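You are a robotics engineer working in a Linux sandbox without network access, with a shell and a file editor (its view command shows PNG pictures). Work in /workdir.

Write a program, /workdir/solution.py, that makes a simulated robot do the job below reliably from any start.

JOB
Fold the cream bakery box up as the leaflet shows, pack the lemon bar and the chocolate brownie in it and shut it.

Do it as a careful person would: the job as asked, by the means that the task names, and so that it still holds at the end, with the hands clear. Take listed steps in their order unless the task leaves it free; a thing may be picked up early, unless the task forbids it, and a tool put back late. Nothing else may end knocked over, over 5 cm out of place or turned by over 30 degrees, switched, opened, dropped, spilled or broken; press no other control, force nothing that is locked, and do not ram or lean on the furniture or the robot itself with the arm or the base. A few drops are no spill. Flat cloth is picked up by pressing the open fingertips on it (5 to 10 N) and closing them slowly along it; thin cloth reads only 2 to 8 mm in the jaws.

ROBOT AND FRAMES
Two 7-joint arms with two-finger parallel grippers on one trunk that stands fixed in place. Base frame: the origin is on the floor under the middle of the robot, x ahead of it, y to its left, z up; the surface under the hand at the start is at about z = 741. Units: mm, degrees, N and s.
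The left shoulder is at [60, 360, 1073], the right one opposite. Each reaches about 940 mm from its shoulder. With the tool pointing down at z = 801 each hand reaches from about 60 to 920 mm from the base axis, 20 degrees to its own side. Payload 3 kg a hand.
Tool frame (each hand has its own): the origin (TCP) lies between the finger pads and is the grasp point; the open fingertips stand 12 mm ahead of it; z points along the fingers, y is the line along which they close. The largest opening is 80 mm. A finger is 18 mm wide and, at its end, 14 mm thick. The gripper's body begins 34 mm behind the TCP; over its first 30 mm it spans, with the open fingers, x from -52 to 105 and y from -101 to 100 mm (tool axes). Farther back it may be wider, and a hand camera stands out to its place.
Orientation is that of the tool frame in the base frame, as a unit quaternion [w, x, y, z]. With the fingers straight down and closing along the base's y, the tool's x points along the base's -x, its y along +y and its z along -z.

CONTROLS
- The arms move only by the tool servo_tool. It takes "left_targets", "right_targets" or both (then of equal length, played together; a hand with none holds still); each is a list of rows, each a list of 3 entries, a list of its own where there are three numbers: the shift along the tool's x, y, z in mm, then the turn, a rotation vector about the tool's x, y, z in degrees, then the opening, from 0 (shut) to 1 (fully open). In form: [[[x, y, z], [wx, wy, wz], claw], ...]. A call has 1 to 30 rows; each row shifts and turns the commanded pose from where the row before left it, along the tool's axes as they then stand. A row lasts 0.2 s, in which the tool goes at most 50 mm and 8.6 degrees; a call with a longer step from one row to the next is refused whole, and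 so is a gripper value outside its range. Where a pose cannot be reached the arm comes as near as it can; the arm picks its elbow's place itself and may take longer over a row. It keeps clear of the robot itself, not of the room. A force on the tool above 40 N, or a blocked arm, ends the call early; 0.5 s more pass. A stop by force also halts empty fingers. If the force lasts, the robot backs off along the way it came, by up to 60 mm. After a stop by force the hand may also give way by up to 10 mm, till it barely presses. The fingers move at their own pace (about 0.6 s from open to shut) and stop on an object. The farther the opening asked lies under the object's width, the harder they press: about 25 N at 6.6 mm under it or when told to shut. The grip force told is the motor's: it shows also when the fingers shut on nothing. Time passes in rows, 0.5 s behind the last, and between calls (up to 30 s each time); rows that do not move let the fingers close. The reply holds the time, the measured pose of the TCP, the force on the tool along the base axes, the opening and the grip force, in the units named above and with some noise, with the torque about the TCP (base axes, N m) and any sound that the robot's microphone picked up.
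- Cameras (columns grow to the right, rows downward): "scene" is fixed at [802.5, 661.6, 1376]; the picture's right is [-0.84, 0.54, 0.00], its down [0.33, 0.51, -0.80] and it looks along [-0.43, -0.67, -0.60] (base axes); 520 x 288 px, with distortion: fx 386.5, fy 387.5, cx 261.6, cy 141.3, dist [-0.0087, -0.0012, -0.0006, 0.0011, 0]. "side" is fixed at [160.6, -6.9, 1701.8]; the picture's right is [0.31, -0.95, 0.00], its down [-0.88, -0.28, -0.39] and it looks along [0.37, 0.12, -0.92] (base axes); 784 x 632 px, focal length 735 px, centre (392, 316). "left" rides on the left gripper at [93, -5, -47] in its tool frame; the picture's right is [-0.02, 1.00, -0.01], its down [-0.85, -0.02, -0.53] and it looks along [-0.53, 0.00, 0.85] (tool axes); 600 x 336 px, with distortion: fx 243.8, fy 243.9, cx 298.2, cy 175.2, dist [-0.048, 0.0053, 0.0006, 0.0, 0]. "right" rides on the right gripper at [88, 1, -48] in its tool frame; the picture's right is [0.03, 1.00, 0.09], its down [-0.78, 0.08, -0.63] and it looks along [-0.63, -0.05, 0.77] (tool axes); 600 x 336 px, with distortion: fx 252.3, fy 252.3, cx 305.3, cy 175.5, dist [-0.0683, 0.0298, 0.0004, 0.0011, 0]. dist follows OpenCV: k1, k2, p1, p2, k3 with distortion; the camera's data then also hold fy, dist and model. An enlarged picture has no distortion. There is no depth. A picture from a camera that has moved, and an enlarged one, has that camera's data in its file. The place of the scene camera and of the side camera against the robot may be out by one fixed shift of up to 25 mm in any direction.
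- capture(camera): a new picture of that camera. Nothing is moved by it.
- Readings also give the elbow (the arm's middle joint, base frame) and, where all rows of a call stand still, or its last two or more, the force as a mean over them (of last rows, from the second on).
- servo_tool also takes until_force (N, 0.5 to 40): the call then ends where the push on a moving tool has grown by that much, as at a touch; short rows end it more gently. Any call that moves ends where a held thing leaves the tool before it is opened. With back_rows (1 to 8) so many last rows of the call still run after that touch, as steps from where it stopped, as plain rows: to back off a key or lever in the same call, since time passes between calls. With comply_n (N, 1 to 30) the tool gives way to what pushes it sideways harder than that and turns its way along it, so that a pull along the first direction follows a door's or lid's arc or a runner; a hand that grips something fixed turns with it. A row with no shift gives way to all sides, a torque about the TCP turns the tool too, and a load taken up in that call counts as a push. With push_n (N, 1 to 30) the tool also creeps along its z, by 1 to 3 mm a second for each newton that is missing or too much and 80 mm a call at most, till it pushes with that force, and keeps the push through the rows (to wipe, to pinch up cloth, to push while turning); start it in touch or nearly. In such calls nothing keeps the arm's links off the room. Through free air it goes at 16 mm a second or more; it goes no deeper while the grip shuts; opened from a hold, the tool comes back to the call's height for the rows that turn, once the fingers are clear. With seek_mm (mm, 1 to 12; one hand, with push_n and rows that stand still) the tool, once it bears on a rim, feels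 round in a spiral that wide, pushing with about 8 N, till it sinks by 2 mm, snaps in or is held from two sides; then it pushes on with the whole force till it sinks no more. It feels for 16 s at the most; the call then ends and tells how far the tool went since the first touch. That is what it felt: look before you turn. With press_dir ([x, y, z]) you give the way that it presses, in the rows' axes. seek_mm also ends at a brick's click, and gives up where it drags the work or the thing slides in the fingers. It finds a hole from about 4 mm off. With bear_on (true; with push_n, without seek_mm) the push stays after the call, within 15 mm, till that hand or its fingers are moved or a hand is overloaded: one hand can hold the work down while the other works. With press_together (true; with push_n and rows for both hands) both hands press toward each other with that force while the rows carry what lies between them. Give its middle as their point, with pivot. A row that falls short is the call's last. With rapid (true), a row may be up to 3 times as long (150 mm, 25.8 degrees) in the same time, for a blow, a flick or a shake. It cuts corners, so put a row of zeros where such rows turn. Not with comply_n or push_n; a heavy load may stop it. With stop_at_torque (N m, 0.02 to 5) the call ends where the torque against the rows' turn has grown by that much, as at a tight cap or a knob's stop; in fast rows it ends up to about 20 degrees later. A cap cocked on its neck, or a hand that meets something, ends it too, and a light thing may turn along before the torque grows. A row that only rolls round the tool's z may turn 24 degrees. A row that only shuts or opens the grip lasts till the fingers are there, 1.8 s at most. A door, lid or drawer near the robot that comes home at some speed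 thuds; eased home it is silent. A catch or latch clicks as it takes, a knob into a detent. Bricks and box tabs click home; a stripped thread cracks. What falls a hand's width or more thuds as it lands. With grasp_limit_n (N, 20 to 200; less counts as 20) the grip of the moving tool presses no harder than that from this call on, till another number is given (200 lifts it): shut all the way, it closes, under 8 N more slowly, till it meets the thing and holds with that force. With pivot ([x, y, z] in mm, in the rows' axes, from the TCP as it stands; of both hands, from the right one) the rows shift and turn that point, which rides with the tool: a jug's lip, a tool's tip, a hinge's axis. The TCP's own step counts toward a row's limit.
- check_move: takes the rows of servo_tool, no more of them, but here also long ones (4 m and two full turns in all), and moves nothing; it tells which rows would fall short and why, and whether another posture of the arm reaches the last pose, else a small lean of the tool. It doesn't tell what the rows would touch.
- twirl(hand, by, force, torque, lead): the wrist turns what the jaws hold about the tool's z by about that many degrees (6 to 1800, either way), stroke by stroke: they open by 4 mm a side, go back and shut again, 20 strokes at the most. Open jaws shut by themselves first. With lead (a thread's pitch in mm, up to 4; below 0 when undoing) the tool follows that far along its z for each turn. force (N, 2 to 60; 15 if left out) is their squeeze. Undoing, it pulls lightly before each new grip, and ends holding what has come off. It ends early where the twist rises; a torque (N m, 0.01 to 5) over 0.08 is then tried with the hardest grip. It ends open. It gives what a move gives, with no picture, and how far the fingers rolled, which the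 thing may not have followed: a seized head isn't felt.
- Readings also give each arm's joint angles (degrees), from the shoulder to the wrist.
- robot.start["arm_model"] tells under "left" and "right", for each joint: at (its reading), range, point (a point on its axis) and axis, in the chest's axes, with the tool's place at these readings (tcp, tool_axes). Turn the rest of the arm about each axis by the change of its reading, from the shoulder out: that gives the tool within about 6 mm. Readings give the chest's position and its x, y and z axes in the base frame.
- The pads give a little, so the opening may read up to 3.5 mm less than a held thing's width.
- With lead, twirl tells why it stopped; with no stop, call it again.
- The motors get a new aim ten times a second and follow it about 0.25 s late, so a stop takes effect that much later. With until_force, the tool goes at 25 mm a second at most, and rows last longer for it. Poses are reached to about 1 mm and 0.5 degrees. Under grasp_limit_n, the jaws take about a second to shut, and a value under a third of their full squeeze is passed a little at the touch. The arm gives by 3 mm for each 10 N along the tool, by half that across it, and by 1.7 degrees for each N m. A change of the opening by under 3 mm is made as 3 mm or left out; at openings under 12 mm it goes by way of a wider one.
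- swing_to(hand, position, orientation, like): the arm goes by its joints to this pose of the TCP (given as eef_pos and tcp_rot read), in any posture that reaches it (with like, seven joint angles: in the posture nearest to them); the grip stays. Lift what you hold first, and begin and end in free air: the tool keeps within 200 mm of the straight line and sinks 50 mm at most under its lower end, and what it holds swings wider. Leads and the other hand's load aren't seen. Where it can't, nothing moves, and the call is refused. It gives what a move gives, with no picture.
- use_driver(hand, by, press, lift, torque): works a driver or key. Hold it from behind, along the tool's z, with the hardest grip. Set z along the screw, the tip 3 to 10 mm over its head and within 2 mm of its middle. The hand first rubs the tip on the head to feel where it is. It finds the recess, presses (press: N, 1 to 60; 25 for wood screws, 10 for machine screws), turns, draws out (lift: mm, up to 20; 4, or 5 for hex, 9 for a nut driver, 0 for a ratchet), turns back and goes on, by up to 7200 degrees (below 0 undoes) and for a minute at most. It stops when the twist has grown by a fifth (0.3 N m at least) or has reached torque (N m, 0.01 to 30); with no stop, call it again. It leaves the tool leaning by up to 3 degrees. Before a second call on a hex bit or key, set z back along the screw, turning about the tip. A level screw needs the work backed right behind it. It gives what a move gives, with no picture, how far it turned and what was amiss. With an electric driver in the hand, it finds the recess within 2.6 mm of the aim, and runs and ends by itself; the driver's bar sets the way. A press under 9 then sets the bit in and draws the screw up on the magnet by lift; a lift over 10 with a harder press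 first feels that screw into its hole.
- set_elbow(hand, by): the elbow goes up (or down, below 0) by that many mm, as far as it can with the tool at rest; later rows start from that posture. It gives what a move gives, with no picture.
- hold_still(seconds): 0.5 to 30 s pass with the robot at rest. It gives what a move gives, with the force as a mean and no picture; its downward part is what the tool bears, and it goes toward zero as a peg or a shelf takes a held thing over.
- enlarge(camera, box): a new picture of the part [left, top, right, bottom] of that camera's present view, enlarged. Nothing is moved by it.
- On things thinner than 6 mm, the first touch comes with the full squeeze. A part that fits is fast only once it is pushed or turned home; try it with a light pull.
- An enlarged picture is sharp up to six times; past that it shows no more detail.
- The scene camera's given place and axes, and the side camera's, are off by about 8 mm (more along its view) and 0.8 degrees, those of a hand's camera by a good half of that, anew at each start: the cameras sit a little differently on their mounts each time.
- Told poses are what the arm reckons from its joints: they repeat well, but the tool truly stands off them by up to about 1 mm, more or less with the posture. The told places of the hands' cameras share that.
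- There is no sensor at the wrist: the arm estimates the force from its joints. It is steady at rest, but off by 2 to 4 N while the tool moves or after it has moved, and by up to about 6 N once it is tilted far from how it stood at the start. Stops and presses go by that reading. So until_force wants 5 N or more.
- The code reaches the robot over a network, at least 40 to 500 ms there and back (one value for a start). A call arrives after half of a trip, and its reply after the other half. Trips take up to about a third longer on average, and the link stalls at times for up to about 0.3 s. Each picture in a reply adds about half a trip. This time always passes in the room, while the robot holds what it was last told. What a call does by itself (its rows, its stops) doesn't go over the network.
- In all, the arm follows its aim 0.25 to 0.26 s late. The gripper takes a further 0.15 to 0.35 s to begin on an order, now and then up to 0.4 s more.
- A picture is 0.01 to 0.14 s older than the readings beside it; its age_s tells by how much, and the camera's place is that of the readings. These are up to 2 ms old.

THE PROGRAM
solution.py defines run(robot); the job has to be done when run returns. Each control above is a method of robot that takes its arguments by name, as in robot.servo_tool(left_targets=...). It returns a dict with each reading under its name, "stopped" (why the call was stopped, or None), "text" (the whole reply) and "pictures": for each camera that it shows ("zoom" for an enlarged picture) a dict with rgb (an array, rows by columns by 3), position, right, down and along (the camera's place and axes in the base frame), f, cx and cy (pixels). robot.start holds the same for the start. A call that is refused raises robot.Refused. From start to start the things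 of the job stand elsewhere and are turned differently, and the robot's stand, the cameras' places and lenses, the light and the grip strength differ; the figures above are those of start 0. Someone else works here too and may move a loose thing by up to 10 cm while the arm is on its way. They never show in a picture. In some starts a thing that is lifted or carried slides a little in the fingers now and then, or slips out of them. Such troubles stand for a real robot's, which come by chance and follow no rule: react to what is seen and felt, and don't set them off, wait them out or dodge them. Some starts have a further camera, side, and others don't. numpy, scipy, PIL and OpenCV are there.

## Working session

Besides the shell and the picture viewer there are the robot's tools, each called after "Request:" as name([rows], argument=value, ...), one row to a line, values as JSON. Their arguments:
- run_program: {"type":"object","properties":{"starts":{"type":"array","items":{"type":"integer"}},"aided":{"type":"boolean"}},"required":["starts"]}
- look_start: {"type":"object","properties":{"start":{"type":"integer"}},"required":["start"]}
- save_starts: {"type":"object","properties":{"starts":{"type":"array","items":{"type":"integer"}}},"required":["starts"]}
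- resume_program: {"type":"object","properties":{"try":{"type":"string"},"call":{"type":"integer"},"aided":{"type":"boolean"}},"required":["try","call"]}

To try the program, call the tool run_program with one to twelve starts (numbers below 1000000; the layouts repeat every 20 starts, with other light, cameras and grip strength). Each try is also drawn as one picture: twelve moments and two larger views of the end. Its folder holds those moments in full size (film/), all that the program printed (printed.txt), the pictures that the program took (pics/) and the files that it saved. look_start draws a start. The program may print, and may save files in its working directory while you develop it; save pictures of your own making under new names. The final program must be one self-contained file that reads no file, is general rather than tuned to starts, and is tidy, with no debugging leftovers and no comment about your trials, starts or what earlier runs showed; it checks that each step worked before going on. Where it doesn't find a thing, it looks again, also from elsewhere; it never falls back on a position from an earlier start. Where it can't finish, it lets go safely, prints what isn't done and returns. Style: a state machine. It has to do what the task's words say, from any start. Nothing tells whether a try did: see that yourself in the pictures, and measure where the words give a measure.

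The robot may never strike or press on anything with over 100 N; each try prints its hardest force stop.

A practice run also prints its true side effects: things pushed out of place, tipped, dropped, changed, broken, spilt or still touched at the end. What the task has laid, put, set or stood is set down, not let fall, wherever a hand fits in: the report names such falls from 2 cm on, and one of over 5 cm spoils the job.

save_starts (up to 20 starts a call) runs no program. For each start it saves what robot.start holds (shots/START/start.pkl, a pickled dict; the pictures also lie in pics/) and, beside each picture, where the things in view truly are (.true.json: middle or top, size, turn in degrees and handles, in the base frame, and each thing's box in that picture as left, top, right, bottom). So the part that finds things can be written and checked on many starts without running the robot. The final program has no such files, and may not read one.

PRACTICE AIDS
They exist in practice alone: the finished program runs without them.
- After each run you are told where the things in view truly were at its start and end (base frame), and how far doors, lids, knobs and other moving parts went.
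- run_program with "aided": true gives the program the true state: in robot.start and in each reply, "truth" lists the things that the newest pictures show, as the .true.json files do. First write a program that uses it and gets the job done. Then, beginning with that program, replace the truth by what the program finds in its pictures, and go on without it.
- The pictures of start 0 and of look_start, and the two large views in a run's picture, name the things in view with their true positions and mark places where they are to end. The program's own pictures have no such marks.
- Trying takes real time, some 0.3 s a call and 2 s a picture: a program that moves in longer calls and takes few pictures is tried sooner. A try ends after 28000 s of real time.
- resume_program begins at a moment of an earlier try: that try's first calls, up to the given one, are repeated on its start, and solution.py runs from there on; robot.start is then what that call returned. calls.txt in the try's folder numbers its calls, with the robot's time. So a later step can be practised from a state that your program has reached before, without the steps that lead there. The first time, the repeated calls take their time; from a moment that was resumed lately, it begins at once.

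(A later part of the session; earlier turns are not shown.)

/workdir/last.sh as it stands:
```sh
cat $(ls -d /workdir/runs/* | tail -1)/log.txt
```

```bash
cd /workdir && ./last.sh | grep -v "elbow\|seat" | sed 's/Ls=.*I=98//'
```

```text
resumed /workdir/runs/041_start10/states.pkl
221 over166  L p(-103.7,-177.6,25.6) e(-0.3,0.1,1.2) F(-3,-1,2) w79  flap=1 Lw=80 Rw=162 box(611,-113,737,-51,t0)
222 rest  L p(-150.4,-177.8,43.5) e(0.2,-0.1,0.6) F(-2,-0,0) w80  flap=1 Lw=80 Rw=97 box(611,-113,737,-51,t0)
232 over166  R p(103.9,-228.1,25.4) e(0.6,0.2,1.0) F(5,-2,3) w80  flap=1 Lw=163 Rw=97 box(611,-115,737,-51,t0)
233 rest  R p(150.5,-228.4,42.9) e(-0.0,-0.1,-0.1) F(-1,-0,0) w80  flap=1 Lw=98 Rw=97 box(611,-115,737,-51,t0)
243 edge e3.9  R p(79.7,-304.8,14.0) e(-0.7,-3.9,0.9) F(2,-12,6) w80  flap=1 Lw=98 Rw=97 box(612,-115,737,-51,t0)
244 lifted  R p(80.0,-291.1,36.0) e(-0.5,-0.4,0.3) F(-0,-1,-2) w80  flap=1 Lw=98 Rw=97 box(613,-113,737,-51,t0)
246 raised  R p(80.4,-286.0,36.7) e(-0.2,-0.3,-0.2) F(0,-2,-1) w80  flap=1 Lw=98 Rw=97 box(613,-113,737,-50,t0)
   hinge [  21.9 -265.     0.2]
248 over184  R p(79.9,-243.7,16.4) e(-0.6,-0.4,1.1) F(1,-2,5) w80  flap=1 Lw=98 Rw=97 box(613,-113,737,-50,t0)
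249 rest  R p(80.1,-290.7,42.2) e(-0.4,0.4,0.1) F(0,1,-0) w80  flap=1 Lw=98 Rw=97 box(613,-113,737,-50,t0)
257 end   flap=1 Lw=98 box(612,-113,737,-51,t0)
lemon bar 44.0 1.5 45.6 0.2 [-0.5, -0.1, -0.1]
lemon bar 44.0 1.0 44.7 0.0 [-0.6, -0.5, 0.0]
lemon bar 44.0 0.5 44.7 0.1 [-0.6, -0.3, 0.0]
lemon bar 44.0 0.0 43.8 0.3 [-0.4, -0.4, 0.0]
lemon bar 44.0 -0.5 41.7 2.2 [-0.5, -0.2, -0.2]
lemon bar 44.0 -1.0 43.2 1.0 [-0.4, -0.3, -0.5]
lemon bar 44.0 -1.5 43.2 3.6 [-0.6, -0.5, -0.3]
weight -1.3 3.9 {'name': 'lemon bar', 'centre': [460.0, 151.0, 877.0], 'size': [93.0, 44.0, 25.0], 'yaw': 55.0, 'tilt': 0, 'foot_top_z': [864.0, 889.0]}
285 placed  L p(-32.2,-1.7,25.1) e(0.7,0.3,2.1) F(-2,-1,5) w43  Lw=98 Rw=97 box(612,-113,736,-51,t0)
{'name': 'lemon bar', 'centre': [589.0, -88.0, 750.0], 'size': [93.0, 44.0, 25.0], 'yaw': 39.0, 'tilt': 0, 'foot_top_z': [738.0, 763.0]}
chocolate brownie 44.0 1.5 45.6 0.0 [-1.2, 0.3, -0.3]
chocolate brownie 44.0 1.0 44.7 0.4 [-1.2, 0.1, -0.3]
chocolate brownie 44.0 0.5 44.7 0.1 [-1.0, 0.2, -0.4]
chocolate brownie 44.0 0.0 44.1 2.0 [-1.1, 0.4, -0.2]
chocolate brownie 44.0 -0.5 44.1 2.3 [-1.1, 0.2, 0.0]
   stopped: stopped in row 2 (left hand): the held thing left the tool; the commanded pose is now the measured one
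chocolate brownie 44.0 -1.0 42.0 2.1 [-1.5, 0.2, 0.2]
chocolate brownie 44.0 -1.5 42.9 2.6 [-0.9, 0.2, -0.3]
weight -0.30000000000000004 3.1 {'name': 'chocolate brownie', 'centre': [536.0, 123.0, 877.0], 'size': [93.0, 44.0, 25.0], 'yaw': -91.0, 'tilt': 0, 'foot_top_z': [865.0, 889.0]}
317 placed  L p(34.7,-1.8,25.0) e(0.7,0.3,2.0) F(-1,-1,1) w43  Lw=98 Rw=97 box(612,-113,736,-51,t0)
{'name': 'chocolate brownie', 'centre': [632.0, -142.0, 750.0], 'size': [93.0, 44.0, 25.0], 'yaw': -141.0, 'tilt': 0, 'foot_top_z': [738.0, 763.0]}
325 end   flap=1 Lw=98 box(613,-114,736,-51,t0)
```

```bash
cd /workdir && ls && cat lib.py && cat prim.py && cat e8.py e9.py && cat last.sh
```

```text
arm.py
cam.py
e1.py
e2.py
e3.py
e4.py
e5.py
e6.py
e7.py
e8.py
e9.py
last.sh
lib.py
m1.py
pics
prim.py
runs
shots
solution.py
start0
truth.py
v
import numpy as np, pickle, cv2
from scipy.spatial.transform import Rotation as Rot
HANDS=('left','right')
def rot(ax,a): return Rot.from_euler(ax,a,degrees=True).as_matrix()
DOWN=np.diag([-1.,1,-1])
def pose(p,R=np.eye(3)):
    T=np.eye(4);T[:3,:3]=R;T[:3,3]=p;return T
def q2R(q): return Rot.from_quat([q[1],q[2],q[3],q[0]]).as_matrix()
def R2q(R):
    q=Rot.from_matrix(R).as_quat(); return [float(q[3]),float(q[0]),float(q[1]),float(q[2])]
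_log=open('log.txt','w')
def log(*a):
    print(*a,file=_log,flush=True)
np.set_printoptions(precision=1,suppress=True,linewidth=200)
SHORT={'left side':'Ls','right side':'Rs','left front ear':'Lfe','right front ear':'Rfe','left back ear':'Lbe','right back ear':'Rbe','front wall':'F','wall top':'T','inner wall':'I','back wall':'B','lid':'lid','lid flap':'flap','left lid wing':'Lw','right lid wing':'Rw'}
def fm(v,n=1): return ','.join(f'{x:.{n}f}' for x in v)
def chain(m,q):
    T=np.eye(4);P=[];A=[]
    for p,a,d in zip(np.array(m['point']),np.array(m['axis']),np.array(q)-m['at']):
        P.append(T[:3,:3]@p+T[:3,3]);A.append(T[:3,:3]@a)
        R=Rot.from_rotvec(a*d,degrees=True).as_matrix();T=T@pose(p-R@p,R)
    return T@pose(m['tcp'],np.array(m['tool_axes']).T),np.array(P),np.array(A)
def posture(m,sg,T,j3):
    d=T[:2,3]-m['point'][0][:2];b=-sg*np.degrees(np.arctan2(d[1],d[0]))
    yaw=np.degrees(np.arctan2(-T[1,0],-T[0,0]))
    q=np.array([b-j3*0.8,25,j3,125,-j3*0.7,30,(b+sg*yaw+225)%360-225]);free=[0,1,3,4,5,6];lo,hi=np.array(m['range']).T
    for i in range(60):
        X,P,A=chain(m,q)
        e=np.r_[(T-X)[:3,3]/300,Rot.from_matrix(T[:3,:3]@X[:3,:3].T).as_rotvec()]
        if np.abs(e).max()<2e-3: return q
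        J=np.r_[np.cross(A,X[:3,3]-P).T/300,A.T][:,free]
        dq=np.degrees(np.linalg.solve(J.T@J+1e-4*np.eye(6),J.T@e));q[free]+=dq/max(1,np.abs(dq).max()/20);q=np.clip(q,lo,hi)
class Bump(SystemExit): pass
class Rig:
    def __init__(s,robot):
        s.robot=robot;s.r=robot.start;s.truth={};s.n=0;s.states=[]
        s.cmd={h:s.meas(h) for h in HANDS}
        s.open={h:min(80,s.r[h+'_grip_width']) for h in HANDS}
        s.B=np.eye(4);s.n=-1
        if s.r['time_s']>0:
            import glob
            for f in sorted(glob.glob('/workdir/runs/*/states.pkl'))[::-1]:
                ok=[st for st in pickle.load(open(f,'rb')) if abs(st['t']-s.r['time_s'])<3 and all(np.allclose(st['pos'][h],s.r[h+'_eef_pos'],atol=1) for h in HANDS)]
                if ok:
                    st=ok[-1];s.cmd,s.open,s.B,s.n=st['cmd'],st['open'],st['B'],st['n']-1;log('resumed',f);break
        s.note(s.r)
        if s.B[2,3]==0:
            if 'cream bakery box' not in s.truth: s.cap('scene')
            s.B=s.truebox()
    def meas(s,h): return pose(s.r[h+'_eef_pos'],q2R(s.r[h+'_tcp_rot']))
    def note(s,r):
        s.n+=1
        if 'left_eef_pos' in r: s.r=r
        for l in r['text'].split('\n'):
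            if any(w in l for w in('sound','click','heard','thud')): log('   ',s.n,l[:200])
        s.now={t['name'].replace('cream bakery box ',''):t for t in r.get('truth',[])}
        s.truth.update(s.now)
        s.states.append(dict(cmd=dict(s.cmd),open=dict(s.open),B=s.B.copy(),t=r.get('time_s',s.r['time_s']),n=s.n,pos={h:s.r[h+'_eef_pos'] for h in HANDS}))
        pickle.dump(s.states,open('states.pkl','wb'))
    def truebox(s):
        b=s.truth['cream bakery box']
        return pose([*b['centre'][:2],b['foot_top_z'][0]],rot('z',b['yaw']+180))
    def ang(s):
        b=s.now.get('cream bakery box')
        return ' '.join(f"{v}={s.now[k]['now']:.0f}" for k,v in SHORT.items() if k in s.now and abs(s.now[k]['now'])>0.5)+(f" box({b['centre'][0]:.0f},{b['centre'][1]:.0f},{b['centre'][2]:.0f},{(b['yaw']+360)%360-180:.0f},t{b['tilt']})" if b else '')
    def show(s,tag,*hands):
        Bi=np.linalg.inv(s.B);t=''
        for h in hands:
            m=s.meas(h)
            t+=f" {h[0].upper()} p({fm((Bi@m)[:3,3])}) e({fm(Bi[:3,:3]@(m-s.cmd[h])[:3,3])}) F({fm(Bi[:3,:3]@s.r[h+'_force'],0)}) w{s.r[h+'_grip_width']:.0f}"
        log(s.n,tag,t,s.ang(),)
    def cap(s,c):
        r=s.robot.capture(camera=c);s.note(r);return r['pictures'][c]
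    def swing(s,h,T,**kw):
        s.cmd[h]=T.copy();s.note(s.robot.swing_to(hand=h,position=[float(x) for x in T[:3,3]],orientation=R2q(T[:3,:3]),**kw))
    def hold(s,t): s.note(s.robot.hold_still(seconds=t))
    def play(s,paths,**kw):
        n=max(len(p) for p in paths.values())
        for k in range(0,n,30):
            args={}
            for h,p in paths.items():
                rows=[]
                for i in range(k,min(n,k+30)):
                    T,o=p[min(i,len(p)-1)]
                    D=np.linalg.inv(s.cmd[h])@T
                    d=np.round(D[:3,3],1);w=np.round(Rot.from_matrix(D[:3,:3]).as_rotvec(degrees=True),1)
                    rows.append([d.tolist(),w.tolist(),float(np.clip(o/80,0,1))])
                    s.cmd[h]=s.cmd[h]@pose(d,Rot.from_rotvec(w,degrees=True).as_matrix());s.open[h]=o
                args[h+'_targets']=rows
            s.note(s.robot.servo_tool(**args,**kw))
            extra=s.r['text'].split('chest axes')[1].split('\n',1)[1:]
            if extra and not s.r['stopped'] and len(extra[0])>45: log('   text:',extra[0][:400])
            if s.r['stopped']:
                log('   stopped:',s.r['stopped'][:130])
                for h in HANDS: s.cmd[h]=s.meas(h)
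                if 'left the tool' in s.r['stopped']:
                    i=k+int(s.r['stopped'].split('row ')[1].split()[0].strip(':'))
                    return s.play({h:p[min(i,len(p)-1):] for h,p in paths.items()},**kw)
                if 'until_force' not in kw: s.show('at stop',*HANDS);raise Bump
                return False
            for h in paths:
                e=np.linalg.inv(s.cmd[h])@s.meas(h)
                if np.linalg.norm(e[:3,3])>14 or Rot.from_matrix(e[:3,:3]).magnitude()>0.09:
                    log('   SHORT',h,e[:3,3],s.r['text'].split('time_s')[0][:400],'|',s.r['text'].split('chest axes')[1][60:]);s.show('short',*HANDS);log(s.r['left_joint angles'],s.r['right_joint angles']);D=np.linalg.inv(e)
                    log(s.robot.check_move(**{h+'_targets':[[D[:3,3].tolist(),Rot.from_matrix(D[:3,:3]).as_rotvec(degrees=True).tolist(),s.open[h]/80]]})['text'][:400]);raise SystemExit
        return True
    def line(s,A,Bp,o0,o1,step=30,turn=7):
        rv=Rot.from_matrix(A[:3,:3].T@Bp[:3,:3]).as_rotvec()
        n=int(max(1,np.ceil(np.linalg.norm((Bp-A)[:3,3])/step),np.ceil(np.degrees(np.linalg.norm(rv))/turn)))
        return [(pose(A[:3,3]+(Bp-A)[:3,3]*k/n,A[:3,:3]@Rot.from_rotvec(rv*k/n).as_matrix()),o0+(o1-o0)*k/n) for k in range(1,n+1)]
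    def path(s,h,Ts,o=None,step=30,turn=7):
        A=s.cmd[h];p=[];o0=s.open[h] if o is None else o
        for T in Ts:
            o1=o0
            if isinstance(T,tuple): T,o1=T
            p+=s.line(A,T,o0,o1,step,turn);A=T;o0=o1
        return p
    def go(s,h,*Ts,o=None,step=30,turn=7,**kw):
        return s.play({h:s.path(h,Ts,o,step,turn)},**kw)
    def grip(s,h,o,**kw): return s.play({h:[(s.cmd[h],o)]*2},**kw)
    def at(s,p,R,tip=(0,0,12)):
        "pose whose tool point `tip` is at p (box frame) with orientation R (box frame)"
        return s.B@pose(np.array(p,float)-R@np.array(tip,float),R)
inv=np.linalg.inv
YAW=lambda a:rot('z',a)@DOWN
SIDE={-1:('left',YAW(-90)),1:('right',YAW(90))}
OUT=np.array([0,54,12.]);MID=np.array([0,47,12.]);TIP=np.array([0,0,12.])
sin=lambda a:np.sin(np.radians(a));cos=lambda a:np.cos(np.radians(a))
def err(g,h,F): return F[:3,:3].T@(g.meas(h)-g.cmd[h])[:3,3]
def tipat(g,h,F,tip): return (inv(F)@g.meas(h)@[*tip,1])[:3]
def shifted(T,d): 
    T=T.copy();T[:3,3]+=d;return T
def rise(g,h,z=90):
    T=g.cmd[h].copy();T[2,3]=g.B[2,3]+12+z;g.go(h,T,step=20)
def land(g,h,T):
    for i in range(3):
        try: return g.go(h,T,step=0.7)
        except Bump: pass
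def press(g,h,p,R,o,depth=8,surf=3,zt=90,tip=None):
    R=R@rot('x',4)@rot('y',-4);tip=(9,o/2+14,12)
    g.go(h,g.at([*p,zt],R,tip),g.at([*p,surf+3],R,tip),o=o,step=25)
    land(g,h,g.at([*p,surf-depth],R,tip))
def relocate(g):
    z=g.B[2,3];g.B=g.truebox();g.B[2,3]=z
J3={'left':5,'right':35}
def elbow(g,h,j3=None):
    j3=5 if h=='left' else np.interp(np.hypot(*(g.cmd[h][:2,3]-[60,-360])),[340,480],[10,35]);q0=g.r[h+'_joint angles']
    if abs(q0[2]-j3)>8:
        q=posture(g.robot.start['arm_model'][h] if 'arm_model' in g.robot.start else pickle.load(open('/workdir/shots/0/start.pkl','rb'))['arm_model'][h],1 if h=='left' else -1,shifted(g.cmd[h],-np.array(g.r['chest position'])),j3)
        if q is not None: g.swing(h,g.cmd[h],like=q.tolist());log('   elbow',h,q0,g.r[h+'_joint angles'])
def hover(g,h,T,**kw): g.go(h,T,**kw);elbow(g,h)
def park(g,z=130):
    hover(g,'left',g.at([-150,150,z],YAW(-90)));hover(g,'right',g.at([150,-150,z],YAW(90)))
def drag(g,x,y,yaw,depth=4,step=3,vs=(100,-110)):
    B0=g.B;y0=np.degrees(np.arctan2(B0[1,0],B0[0,0]));pts={'left':(0,vs[0]),'right':(0,vs[1])}
    for h,a in zip(HANDS,(-90,90)): hover(g,h,g.at([*pts[h],120],YAW(a+yaw-y0),OUT),o=80)
    for h,a in zip(HANDS,(-90,90)): press(g,h,pts[h],YAW(a+yaw-y0),80,depth=depth)
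    Bs=[pose(B0[:3,3]+s*np.array([x-B0[0,3],y-B0[1,3],0]),rot('z',y0+s*(yaw-y0))) for s in np.linspace(0,1,7)[1:]]
    both(g,{h:[shifted(g.cmd[h],((B-B0)@[*pts[h],0,1])[:3]) for B in Bs] for h in HANDS},step=step);g.show('dragged',*HANDS)
    for h in HANDS: rise(g,h)
    relocate(g)
def both(g,Ts,o=None,step=30,turn=7,**kw):
    ps={h:g.path(h,T if isinstance(T,list) else [T],o,step,turn) for h,T in Ts.items()}
    return g.play(ps,**kw)
def edge_lift(g,h,hold,F,R,tip,L,o,top=65,creep=2,zt=90):
    "F: flap frame (x outward, origin on hinge line at table level); R in base frame"
    F=F.copy();R=R@rot('x',2*np.sign(tip[1]))@rot('y',1.5 if tip[0]<0 else -1.5)
    P=lambda x,z:pose((F@[x,0,z,1])[:3]-R@tip,R)
    g.go(h,P(L+6,zt),P(L+6,3.5),o=o,step=25)
    land(g,h,P(L+6,-1));F[2,3]+=tipat(g,h,F,tip)[2]
    hold()
    g.go(h,P(L+5,-1.2),P(L-4,-1.2),step=1.0)
    for i in range(3):
        e=err(g,h,F)[0]
        if e>2: break
        g.go(h,shifted(g.cmd[h],-F[:3,0]*(4.2-e)),step=1.0)
    g.show(f'edge e{e:.1f}',h)
    F[:3,3]+=F[:3,0]*(tipat(g,h,F,tip)[0]+0.5-L)
    g.go(h,*[P(L*cos(a)-4.5-creep*min(1,a/30),L*sin(a)-1.2) for a in np.linspace(0,42,15 if L<50 else 20)],step=5);g.show('lifted',h)
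    F[:3,3]-=F[:3,0]*creep*0.5
    z0=max(1.5,L*sin(10)-8)
    g.go(h,P(L*cos(25),L*sin(25)-3),P(L+3,L*sin(12)),P(L+3,z0),step=8);g.show('seat',h)
    if top: g.go(h,*[P(L*cos(a)+1.5*sin(a)-np.interp(a,[10,50],[3,1]),max(z0,L*sin(a)-8)) for a in np.linspace(10,top,15)],step=5);g.show('raised',h)
    log('   hinge',(inv(g.truebox())@F)[:3,3])
    return P,F
def overfold(g,h,P,L,a,dwell=10):
    r=L-6
    pt=lambda a:P(r*cos(a)+1.5*sin(a),1.5+r*sin(a)-1.5*cos(a))
    g.go(h,*[pt(a) for a in np.linspace(80,a,12)],step=2.5);g.hold(dwell);g.show(f'over{a}',h)
    g.go(h,*[pt(a) for a in np.linspace(a,95,8)],P(20,r),step=8);g.show('rest',h)
def side(g,sg,ang,v=0,hinge=81.5,L=43.1,dv=35,hu=15,dwell=10):
    h,R=SIDE[sg];k,Rk=SIDE[-sg]
    hover(g,h,g.at([sg*(hinge+L+6),v-sg*dv,110],R,OUT),o=80)
    hover(g,k,g.at([-sg*hu,v+sg*dv,110],Rk,OUT),o=80)
    hold=lambda:press(g,k,[-sg*hu,v+sg*(dv+9)],Rk,80,depth=9)
    F=g.B@pose([sg*hinge,v-sg*dv,0],rot('z',90-90*sg))
    P,F=edge_lift(g,h,hold,F,g.B[:3,:3]@R,OUT,L,80)
    overfold(g,h,P,L,ang,dwell)
    log(g.r['left_joint angles'],g.r['right_joint angles'])
    rise(g,h);rise(g,k)
def ear(g,sg,e,pinch=15,z=13):
    h,R=SIDE[sg];r=47 if e>0 else 41;k,Rk=SIDE[-sg];p=[-sg*60,sg*150] if sg==e else [-sg*35,sg*54]
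    def P(x,y,o,z=z,t=0):
        "x: pad of the inner finger (inward), y: its near side"
        return g.at([sg*(81.5-x),e*(73.5+y+9),z],rot('y',sg*t)@R,(0,o/2,12)),o
    hover(g,h,P(-48,r,30,100,10),o=30)
    hover(g,k,g.at([*p,100],Rk,OUT),o=80);press(g,k,p,Rk,80,depth=8)
    g.go(h,P(-48,r-5,30,t=10),step=20)
    g.go(h,P(-25,r,30,t=10),*[P(r*sin(a)-14,r*cos(a)+1.5*sin(a),30,z+a/15,t=10) for a in range(0,46,15)],step=6);g.show('ear45',h)
    g.go(h,*[P(r*sin(a)-14,r*cos(a)+1.5*sin(a),60,z+3) for a in range(60,91,15)],P(27,-15,60),step=5);g.show('ear120',h)
    g.go(h,P(27,-20,40),step=4);g.go(h,P(20,-33,24),P(pinch-1.5,-38,pinch),step=2.5);g.show('pinch',h)
    g.go(h,P(27,-15,55),P(27,15,60),P(27,15,60,90),step=15);g.show('ear rest',h)
    rise(g,k);g.go(h,P(-30,15,60,100));g.go(k,g.at([-sg*140,p[1],100],Rk))
def ears(g):
    for sg in (1,-1):
        for e in (1,-1): ear(g,sg,e);relocate(g)
def front(g):
    h='left';L=91.5
    hover(g,h,g.at([0,200,110],YAW(0)),o=14);hover(g,'right',g.at([54,-40,110],YAW(90)))
    hold=lambda:press(g,'right',[0,-50],YAW(90),80,depth=9)
    P,F=edge_lift(g,h,hold,g.B@pose([0,76.5,0],rot('z',90)),g.B[:3,:3]@YAW(0),np.array([0,-21,12.]),L,14,top=None,creep=2)
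    def Q(x,z,o,t,back=0):
        "x,z: pad edge of the inner finger"
        R=F[:3,:3]@rot('y',t)@rot('z',-90)@DOWN
        return pose((F@[x,0,z,1])[:3]-R@[0,-o/2-back,12],R),o
    def E(f,k): return Q(43.5*cos(f)+48*cos(f+k)+1.5*sin(f+k)-1,1.5+43.5*sin(f)+48*sin(f+k)-8,14,0,14)
    def C(f,k,o,t,r=39): return Q(43.5*cos(f)+r*cos(f+k)+1.5*sin(f+k)-1,1.5+43.5*sin(f)+r*sin(f+k)-1.5*cos(f+k),o,t,14)
    g.go(h,*[E(10+8*s,5+65*s) for s in np.linspace(0,1,12)],step=4);g.show('knee',h)
    for a,b in [(0,.5),(.5,1)]:
        g.go(h,*[C(20+68*s,70,14+30*s,18*s) for s in np.linspace(a,b,8)],step=3,turn=3);g.show('arc',h)
    for q in [(-30,49,40,18),(-32,44,37,15),(-31,36,35,12),(-28,26,31,6),(-26,17,28,0),(-25,10,26,0)]:
        g.go(h,Q(*q),step=2,turn=3);g.show(str(q),h)
        if q[1]==36: rise(g,'right');g.go('right',g.at([130,-130,110],YAW(90)))
    g.go(h,Q(-21,12,22,0),Q(-10.5,12.5,12,0),step=2);g.grip(h,0);g.show('shut',h)
    for t in (-6,6,-10,10,0):
        if g.r[h+'_grip_width']<11: break
        g.go(h,Q(-10.5,12.5,12,t)[0],turn=2);g.show(f'rock {t} {g.r[h+"_gripper_force"]}',h)
    if g.r[h+'_grip_width']>11: g.grip(h,0,grasp_limit_n=60);g.hold(1);g.show(f'hard {g.r[h+"_gripper_force"]}',h)
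    g.grip(h,20);g.show('open',h);rise(g,h);rise(g,'right')
def flap(g,ang=184):
    h,R=SIDE[1];k,Rk=SIDE[-1];tip=np.array([-9,54,12.])
    hover(g,h,g.at([27,-303,110],R,tip),o=80);hover(g,k,g.at([-20,-165,110],Rk,OUT),o=80)
    P,F=edge_lift(g,h,lambda:press(g,k,[-20,-163],Rk,80,depth=9),g.B@pose([27,-262.5,0],rot('z',-90)),g.B[:3,:3]@R,tip,33.8,80)
    overfold(g,h,P,33.8,ang);rise(g,h);rise(g,k);relocate(g)
def rewing(g,sg,ang):
    h,R=SIDE[sg];k,Rk=SIDE[-sg];v=-203+sg*10
    hover(g,h,g.at([sg*100,v-sg*35,110],R,OUT),o=80);hover(g,k,g.at([-sg*15,v+sg*35,110],Rk,OUT),o=80)
    press(g,k,[-sg*15,v+sg*44],Rk,80,depth=7)
    P=lambda x,z:g.at([sg*(77+x),v-sg*35,z+.7],R@rot('x',2)@rot('y',-1.5),OUT)
    g.go(h,P(25,30));overfold(g,h,P,34.4,ang);rise(g,h);rise(g,k);relocate(g)
def lidflaps(g):
    for sg in (-1,1): side(g,sg,166,v=-203+sg*10,hinge=77,L=34.4);relocate(g)
    flap(g)
def pack(g,name,u):
    h='left';b=g.truth[name];w=b['size'][1];by=np.degrees(np.arctan2(g.B[1,0],g.B[0,0]))-90
    yaw=(b['yaw']+150)%180-150;z0=b['foot_top_z'][0]
    A=lambda z:pose([*b['centre'][:2],z0+z+12],YAW(yaw))
    g.go(h,A(130),o=w+14);g.hold(1);f0=g.r[h+'_force'][2];g.go(h,A(8),step=12)
    g.grip(h,w+6)
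    for d in np.arange(1.5,-4,-.5):
        g.grip(h,w+d);g.hold(.6);log(name,w,d,g.r[h+'_grip_width'],g.r[h+'_gripper_force'],g.r[h+'_force'])
        if g.r[h+'_gripper_force']>2.5: break
        g.grip(h,w+d+3.5)
    g.go(h,A(130),step=10);g.hold(1);log('weight',g.r[h+'_force'][2]-f0,g.r[h+'_gripper_force'],g.truth[name])
    g.go(h,g.at([u,-2,120],YAW(-90)),step=15,turn=5);g.go(h,g.at([u,-2,11],YAW(-90)),step=6);g.show('placed',h)
    g.grip(h,w+4);rise(g,h);g.cap('left');log(g.truth[name])
def run(robot):
    g=Rig(robot);g.B=g.truebox()
    g.cap('scene')
    for i in range(3):
        drag(g,465,-220,-45)
        if g.B[1,0]<-sin(42): break
    side(g,-1,156);relocate(g)
    side(g,1,156);relocate(g)
    ears(g);park(g);g.show('end')
    front(g);park(g);relocate(g)
    g.cap('left');g.cap('right');g.cap('scene');g.show('end')
    drag(g,605,-95,-45,vs=(45,-115));park(g)
    lidflaps(g);park(g)
    g.cap('left');g.cap('right');g.cap('scene');g.show('end')
def run(robot):
    g=Rig(robot)
    g.cap('side');g.cap('scene');relocate(g)
    rewing(g,-1,166);rewing(g,1,166)
    flap(g);park(g)
    g.cap('left');g.cap('right');g.cap('scene');g.show('end')
    pack(g,'lemon bar',-33);relocate(g);pack(g,'chocolate brownie',34);park(g)
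    g.cap('left');g.cap('right');g.cap('scene');g.show('end')
cat $(ls -d /workdir/runs/* | tail -1)/log.txt
```

```bash
cd /workdir; cat arm.py; cat cam.py truth.py; ls runs | tail -8; ls runs/042_start10
```

```text
import numpy as np,pickle
from scipy.spatial.transform import Rotation as Rot
AM=pickle.load(open('/workdir/shots/0/start.pkl','rb'))['arm_model']
def rot(ax,a): return Rot.from_euler(ax,a,degrees=True).as_matrix()
DOWN=np.diag([-1.,1,-1])
def pose(p,R=np.eye(3)):
    T=np.eye(4);T[:3,:3]=R;T[:3,3]=p;return T
def rodr(a,t):
    K=np.array([[0,-a[2],a[1]],[a[2],0,-a[0]],[-a[1],a[0],0]]);return np.eye(3)+np.sin(t)*K+(1-np.cos(t))*K@K
def fk(h,q):
    m=AM[h];T=np.eye(4);P=[];A=[]
    for p,a,d in zip(np.array(m['point']),np.array(m['axis']),np.radians(np.array(q)-m['at'])):
        P.append(T[:3,:3]@p+T[:3,3]);A.append(T[:3,:3]@a)
        R=rodr(a/np.linalg.norm(a),d);T=T@pose(p-R@p,R)
    return T@pose(m['tcp'],np.array(m['tool_axes']).T),np.array(P),np.array(A)
def ik(h,T,j3,q0=None):
    "T in chest frame"
    sg=1 if h=='left' else -1
    d=T[:2,3]-[60,360*sg];b=-sg*np.degrees(np.arctan2(d[1],d[0]))
    yaw=np.degrees(np.arctan2(-T[1,0],-T[0,0]));j7=(b+sg*yaw+225)%360-225
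    q=np.array([b-j3*0.8,25,j3,125,-j3*0.7,30,j7]) if q0 is None else np.array(q0,float)
    q[2]=j3;free=[0,1,3,4,5,6];lo,hi=np.array(AM[h]['range']).T
    for i in range(40):
        X,P,A=fk(h,q)
        e=np.r_[(T-X)[:3,3]/300,Rot.from_matrix(T[:3,:3]@X[:3,:3].T).as_rotvec()]
        if np.abs(e).max()<1e-3: return q
        J=np.r_[np.cross(A,X[:3,3]-P).T/300,A.T][:,free]
        dq=np.degrees(np.linalg.solve(J.T@J+1e-4*np.eye(6),J.T@e));q[free]+=dq/max(1,np.abs(dq).max()/20);q=np.clip(q,lo,hi)
def balls(h,q):
    X,P,A=fk(h,q);S,E3,E,W=P[0],P[2],P[3],P[4];f=A[4]*np.sign(A[4]@(W-E));y=A[5]*SIDE;z=X[:3,2];t=X[:3,3];ty=X[:3,1];tx=X[:3,0]
    segs=[('up',S,E3,60),('el',E-60*A[3],E+60*A[3],58),('fa',E,W-270*f,58),('fa',W-270*f,W-200*f,56),('fb',W-200*f+40*y,W+85*y,45),('w',W-10*y,W+70*y,48),
      ('m7',t-245*z,t-140*z,48),('hand',t-66*z-72*ty,t-66*z+72*ty,33),('box',t-60*z-30*tx-25*ty,t-60*z-30*tx+25*ty,24),('cam',t-55*z+90*tx-25*ty,t-55*z+90*tx+25*ty,20)]
    C=[];N=[]
    for n,a,b,r in segs:
        k=int(np.linalg.norm(b-a)/20)+2;C+=[np.c_[np.linspace(a,b,k),np.full(k,r)]];N+=[n]*k
    return np.vstack(C),N
SIDE=1
def gap(ql,qr,hands=False):
    a,na=balls('left',ql);b,nb=balls('right',qr)
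    D=np.linalg.norm(a[:,None,:3]-b[None,:,:3],axis=2)-a[:,None,3]-b[None,:,3]
    H=('hand','box','cam')
    if not hands: D[np.ix_(np.isin(na,H),np.isin(nb,H))]=999
    i,j=np.unravel_index(D.argmin(),D.shape);return round(D[i,j]),na[i],nb[j]
import json,cv2,numpy as np
def loadpic(p):
    c=json.load(open(p+'.json')); c={k:(np.array(v) if isinstance(v,list) else v) for k,v in c.items()}
    c['rgb']=cv2.imread(p+'.png')[:,:,::-1].copy(); return c
def project(c,P):
    d=np.asarray(P,float)-c['position']; z=d@c['along']; x=d@c['right']/z; y=d@c['down']/z
    if c.get('dist') is not None:
        k1,k2,p1,p2,k3=c['dist']; r=x*x+y*y; g=1+k1*r+k2*r*r+k3*r**3
        x,y=x*g+2*p1*x*y+p2*(r+2*x*x),y*g+p1*(r+2*y*y)+2*p2*x*y
    return np.stack([c['cx']+c['f']*x,c['cy']+c.get('fy',c['f'])*y],-1)
def rect(c,o,ex,ey,xr,yr,s):
    X,Y=np.meshgrid(np.arange(xr[0],xr[1],s),np.arange(yr[0],yr[1],s))
    P=np.asarray(o)+X[...,None]*ex+Y[...,None]*ey
    uv=project(c,P).astype(np.float32)
    return cv2.remap(c['rgb'],uv[...,0],uv[...,1],cv2.INTER_CUBIC)
import json,glob,numpy as np
def load(i):
    T={}
    for f in glob.glob(f'shots/{i}/pics/*.true.json'):
        for t in json.load(open(f))['things']: T[t['name']]=t
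    return T
if __name__=='__main__':
  names=set()
  for i in range(20):
    T=load(i); names|=set(T)
    b=T['cream bakery box']
    print(i,b['centre'],b['size'],b['yaw'],b['foot_top_z'],'|',T['serving board']['centre'],T['serving board']['yaw'],'|',*[ (T[n]['centre'][:2],T[n]['size'],T[n]['yaw']) for n in('lemon bar','chocolate brownie')])
  print(names)
  for i in range(20):
    T=load(i);b=T['cream bakery box'];a=np.radians(b['yaw']+180);R=np.array([[np.cos(a),np.sin(a)],[-np.sin(a),np.cos(a)]])
    f=lambda n,k:np.round(R@(np.array(T['cream bakery box '+n][k][:2])-b['centre'][:2])).astype(int)
    print(i,b['size'],f('left side','pivot'),f('left side','centre'),f('front wall','pivot'),f('front wall','centre'),f('back wall','pivot'),f('lid','pivot'),f('lid flap','pivot'),f('lid flap','centre'),f('left lid wing','pivot'),f('left lid wing','centre'),f('left front ear','pivot'),f('left front ear','centre'),f('left back ear','pivot'),f('left back ear','centre'))
035_start10
036_start10
037_start10
038_start10
039_start10
040_start10
041_start10
042_start10
calls.txt
film
film.png
log.txt
pics
printed.txt
solution.py
states.pkl
```

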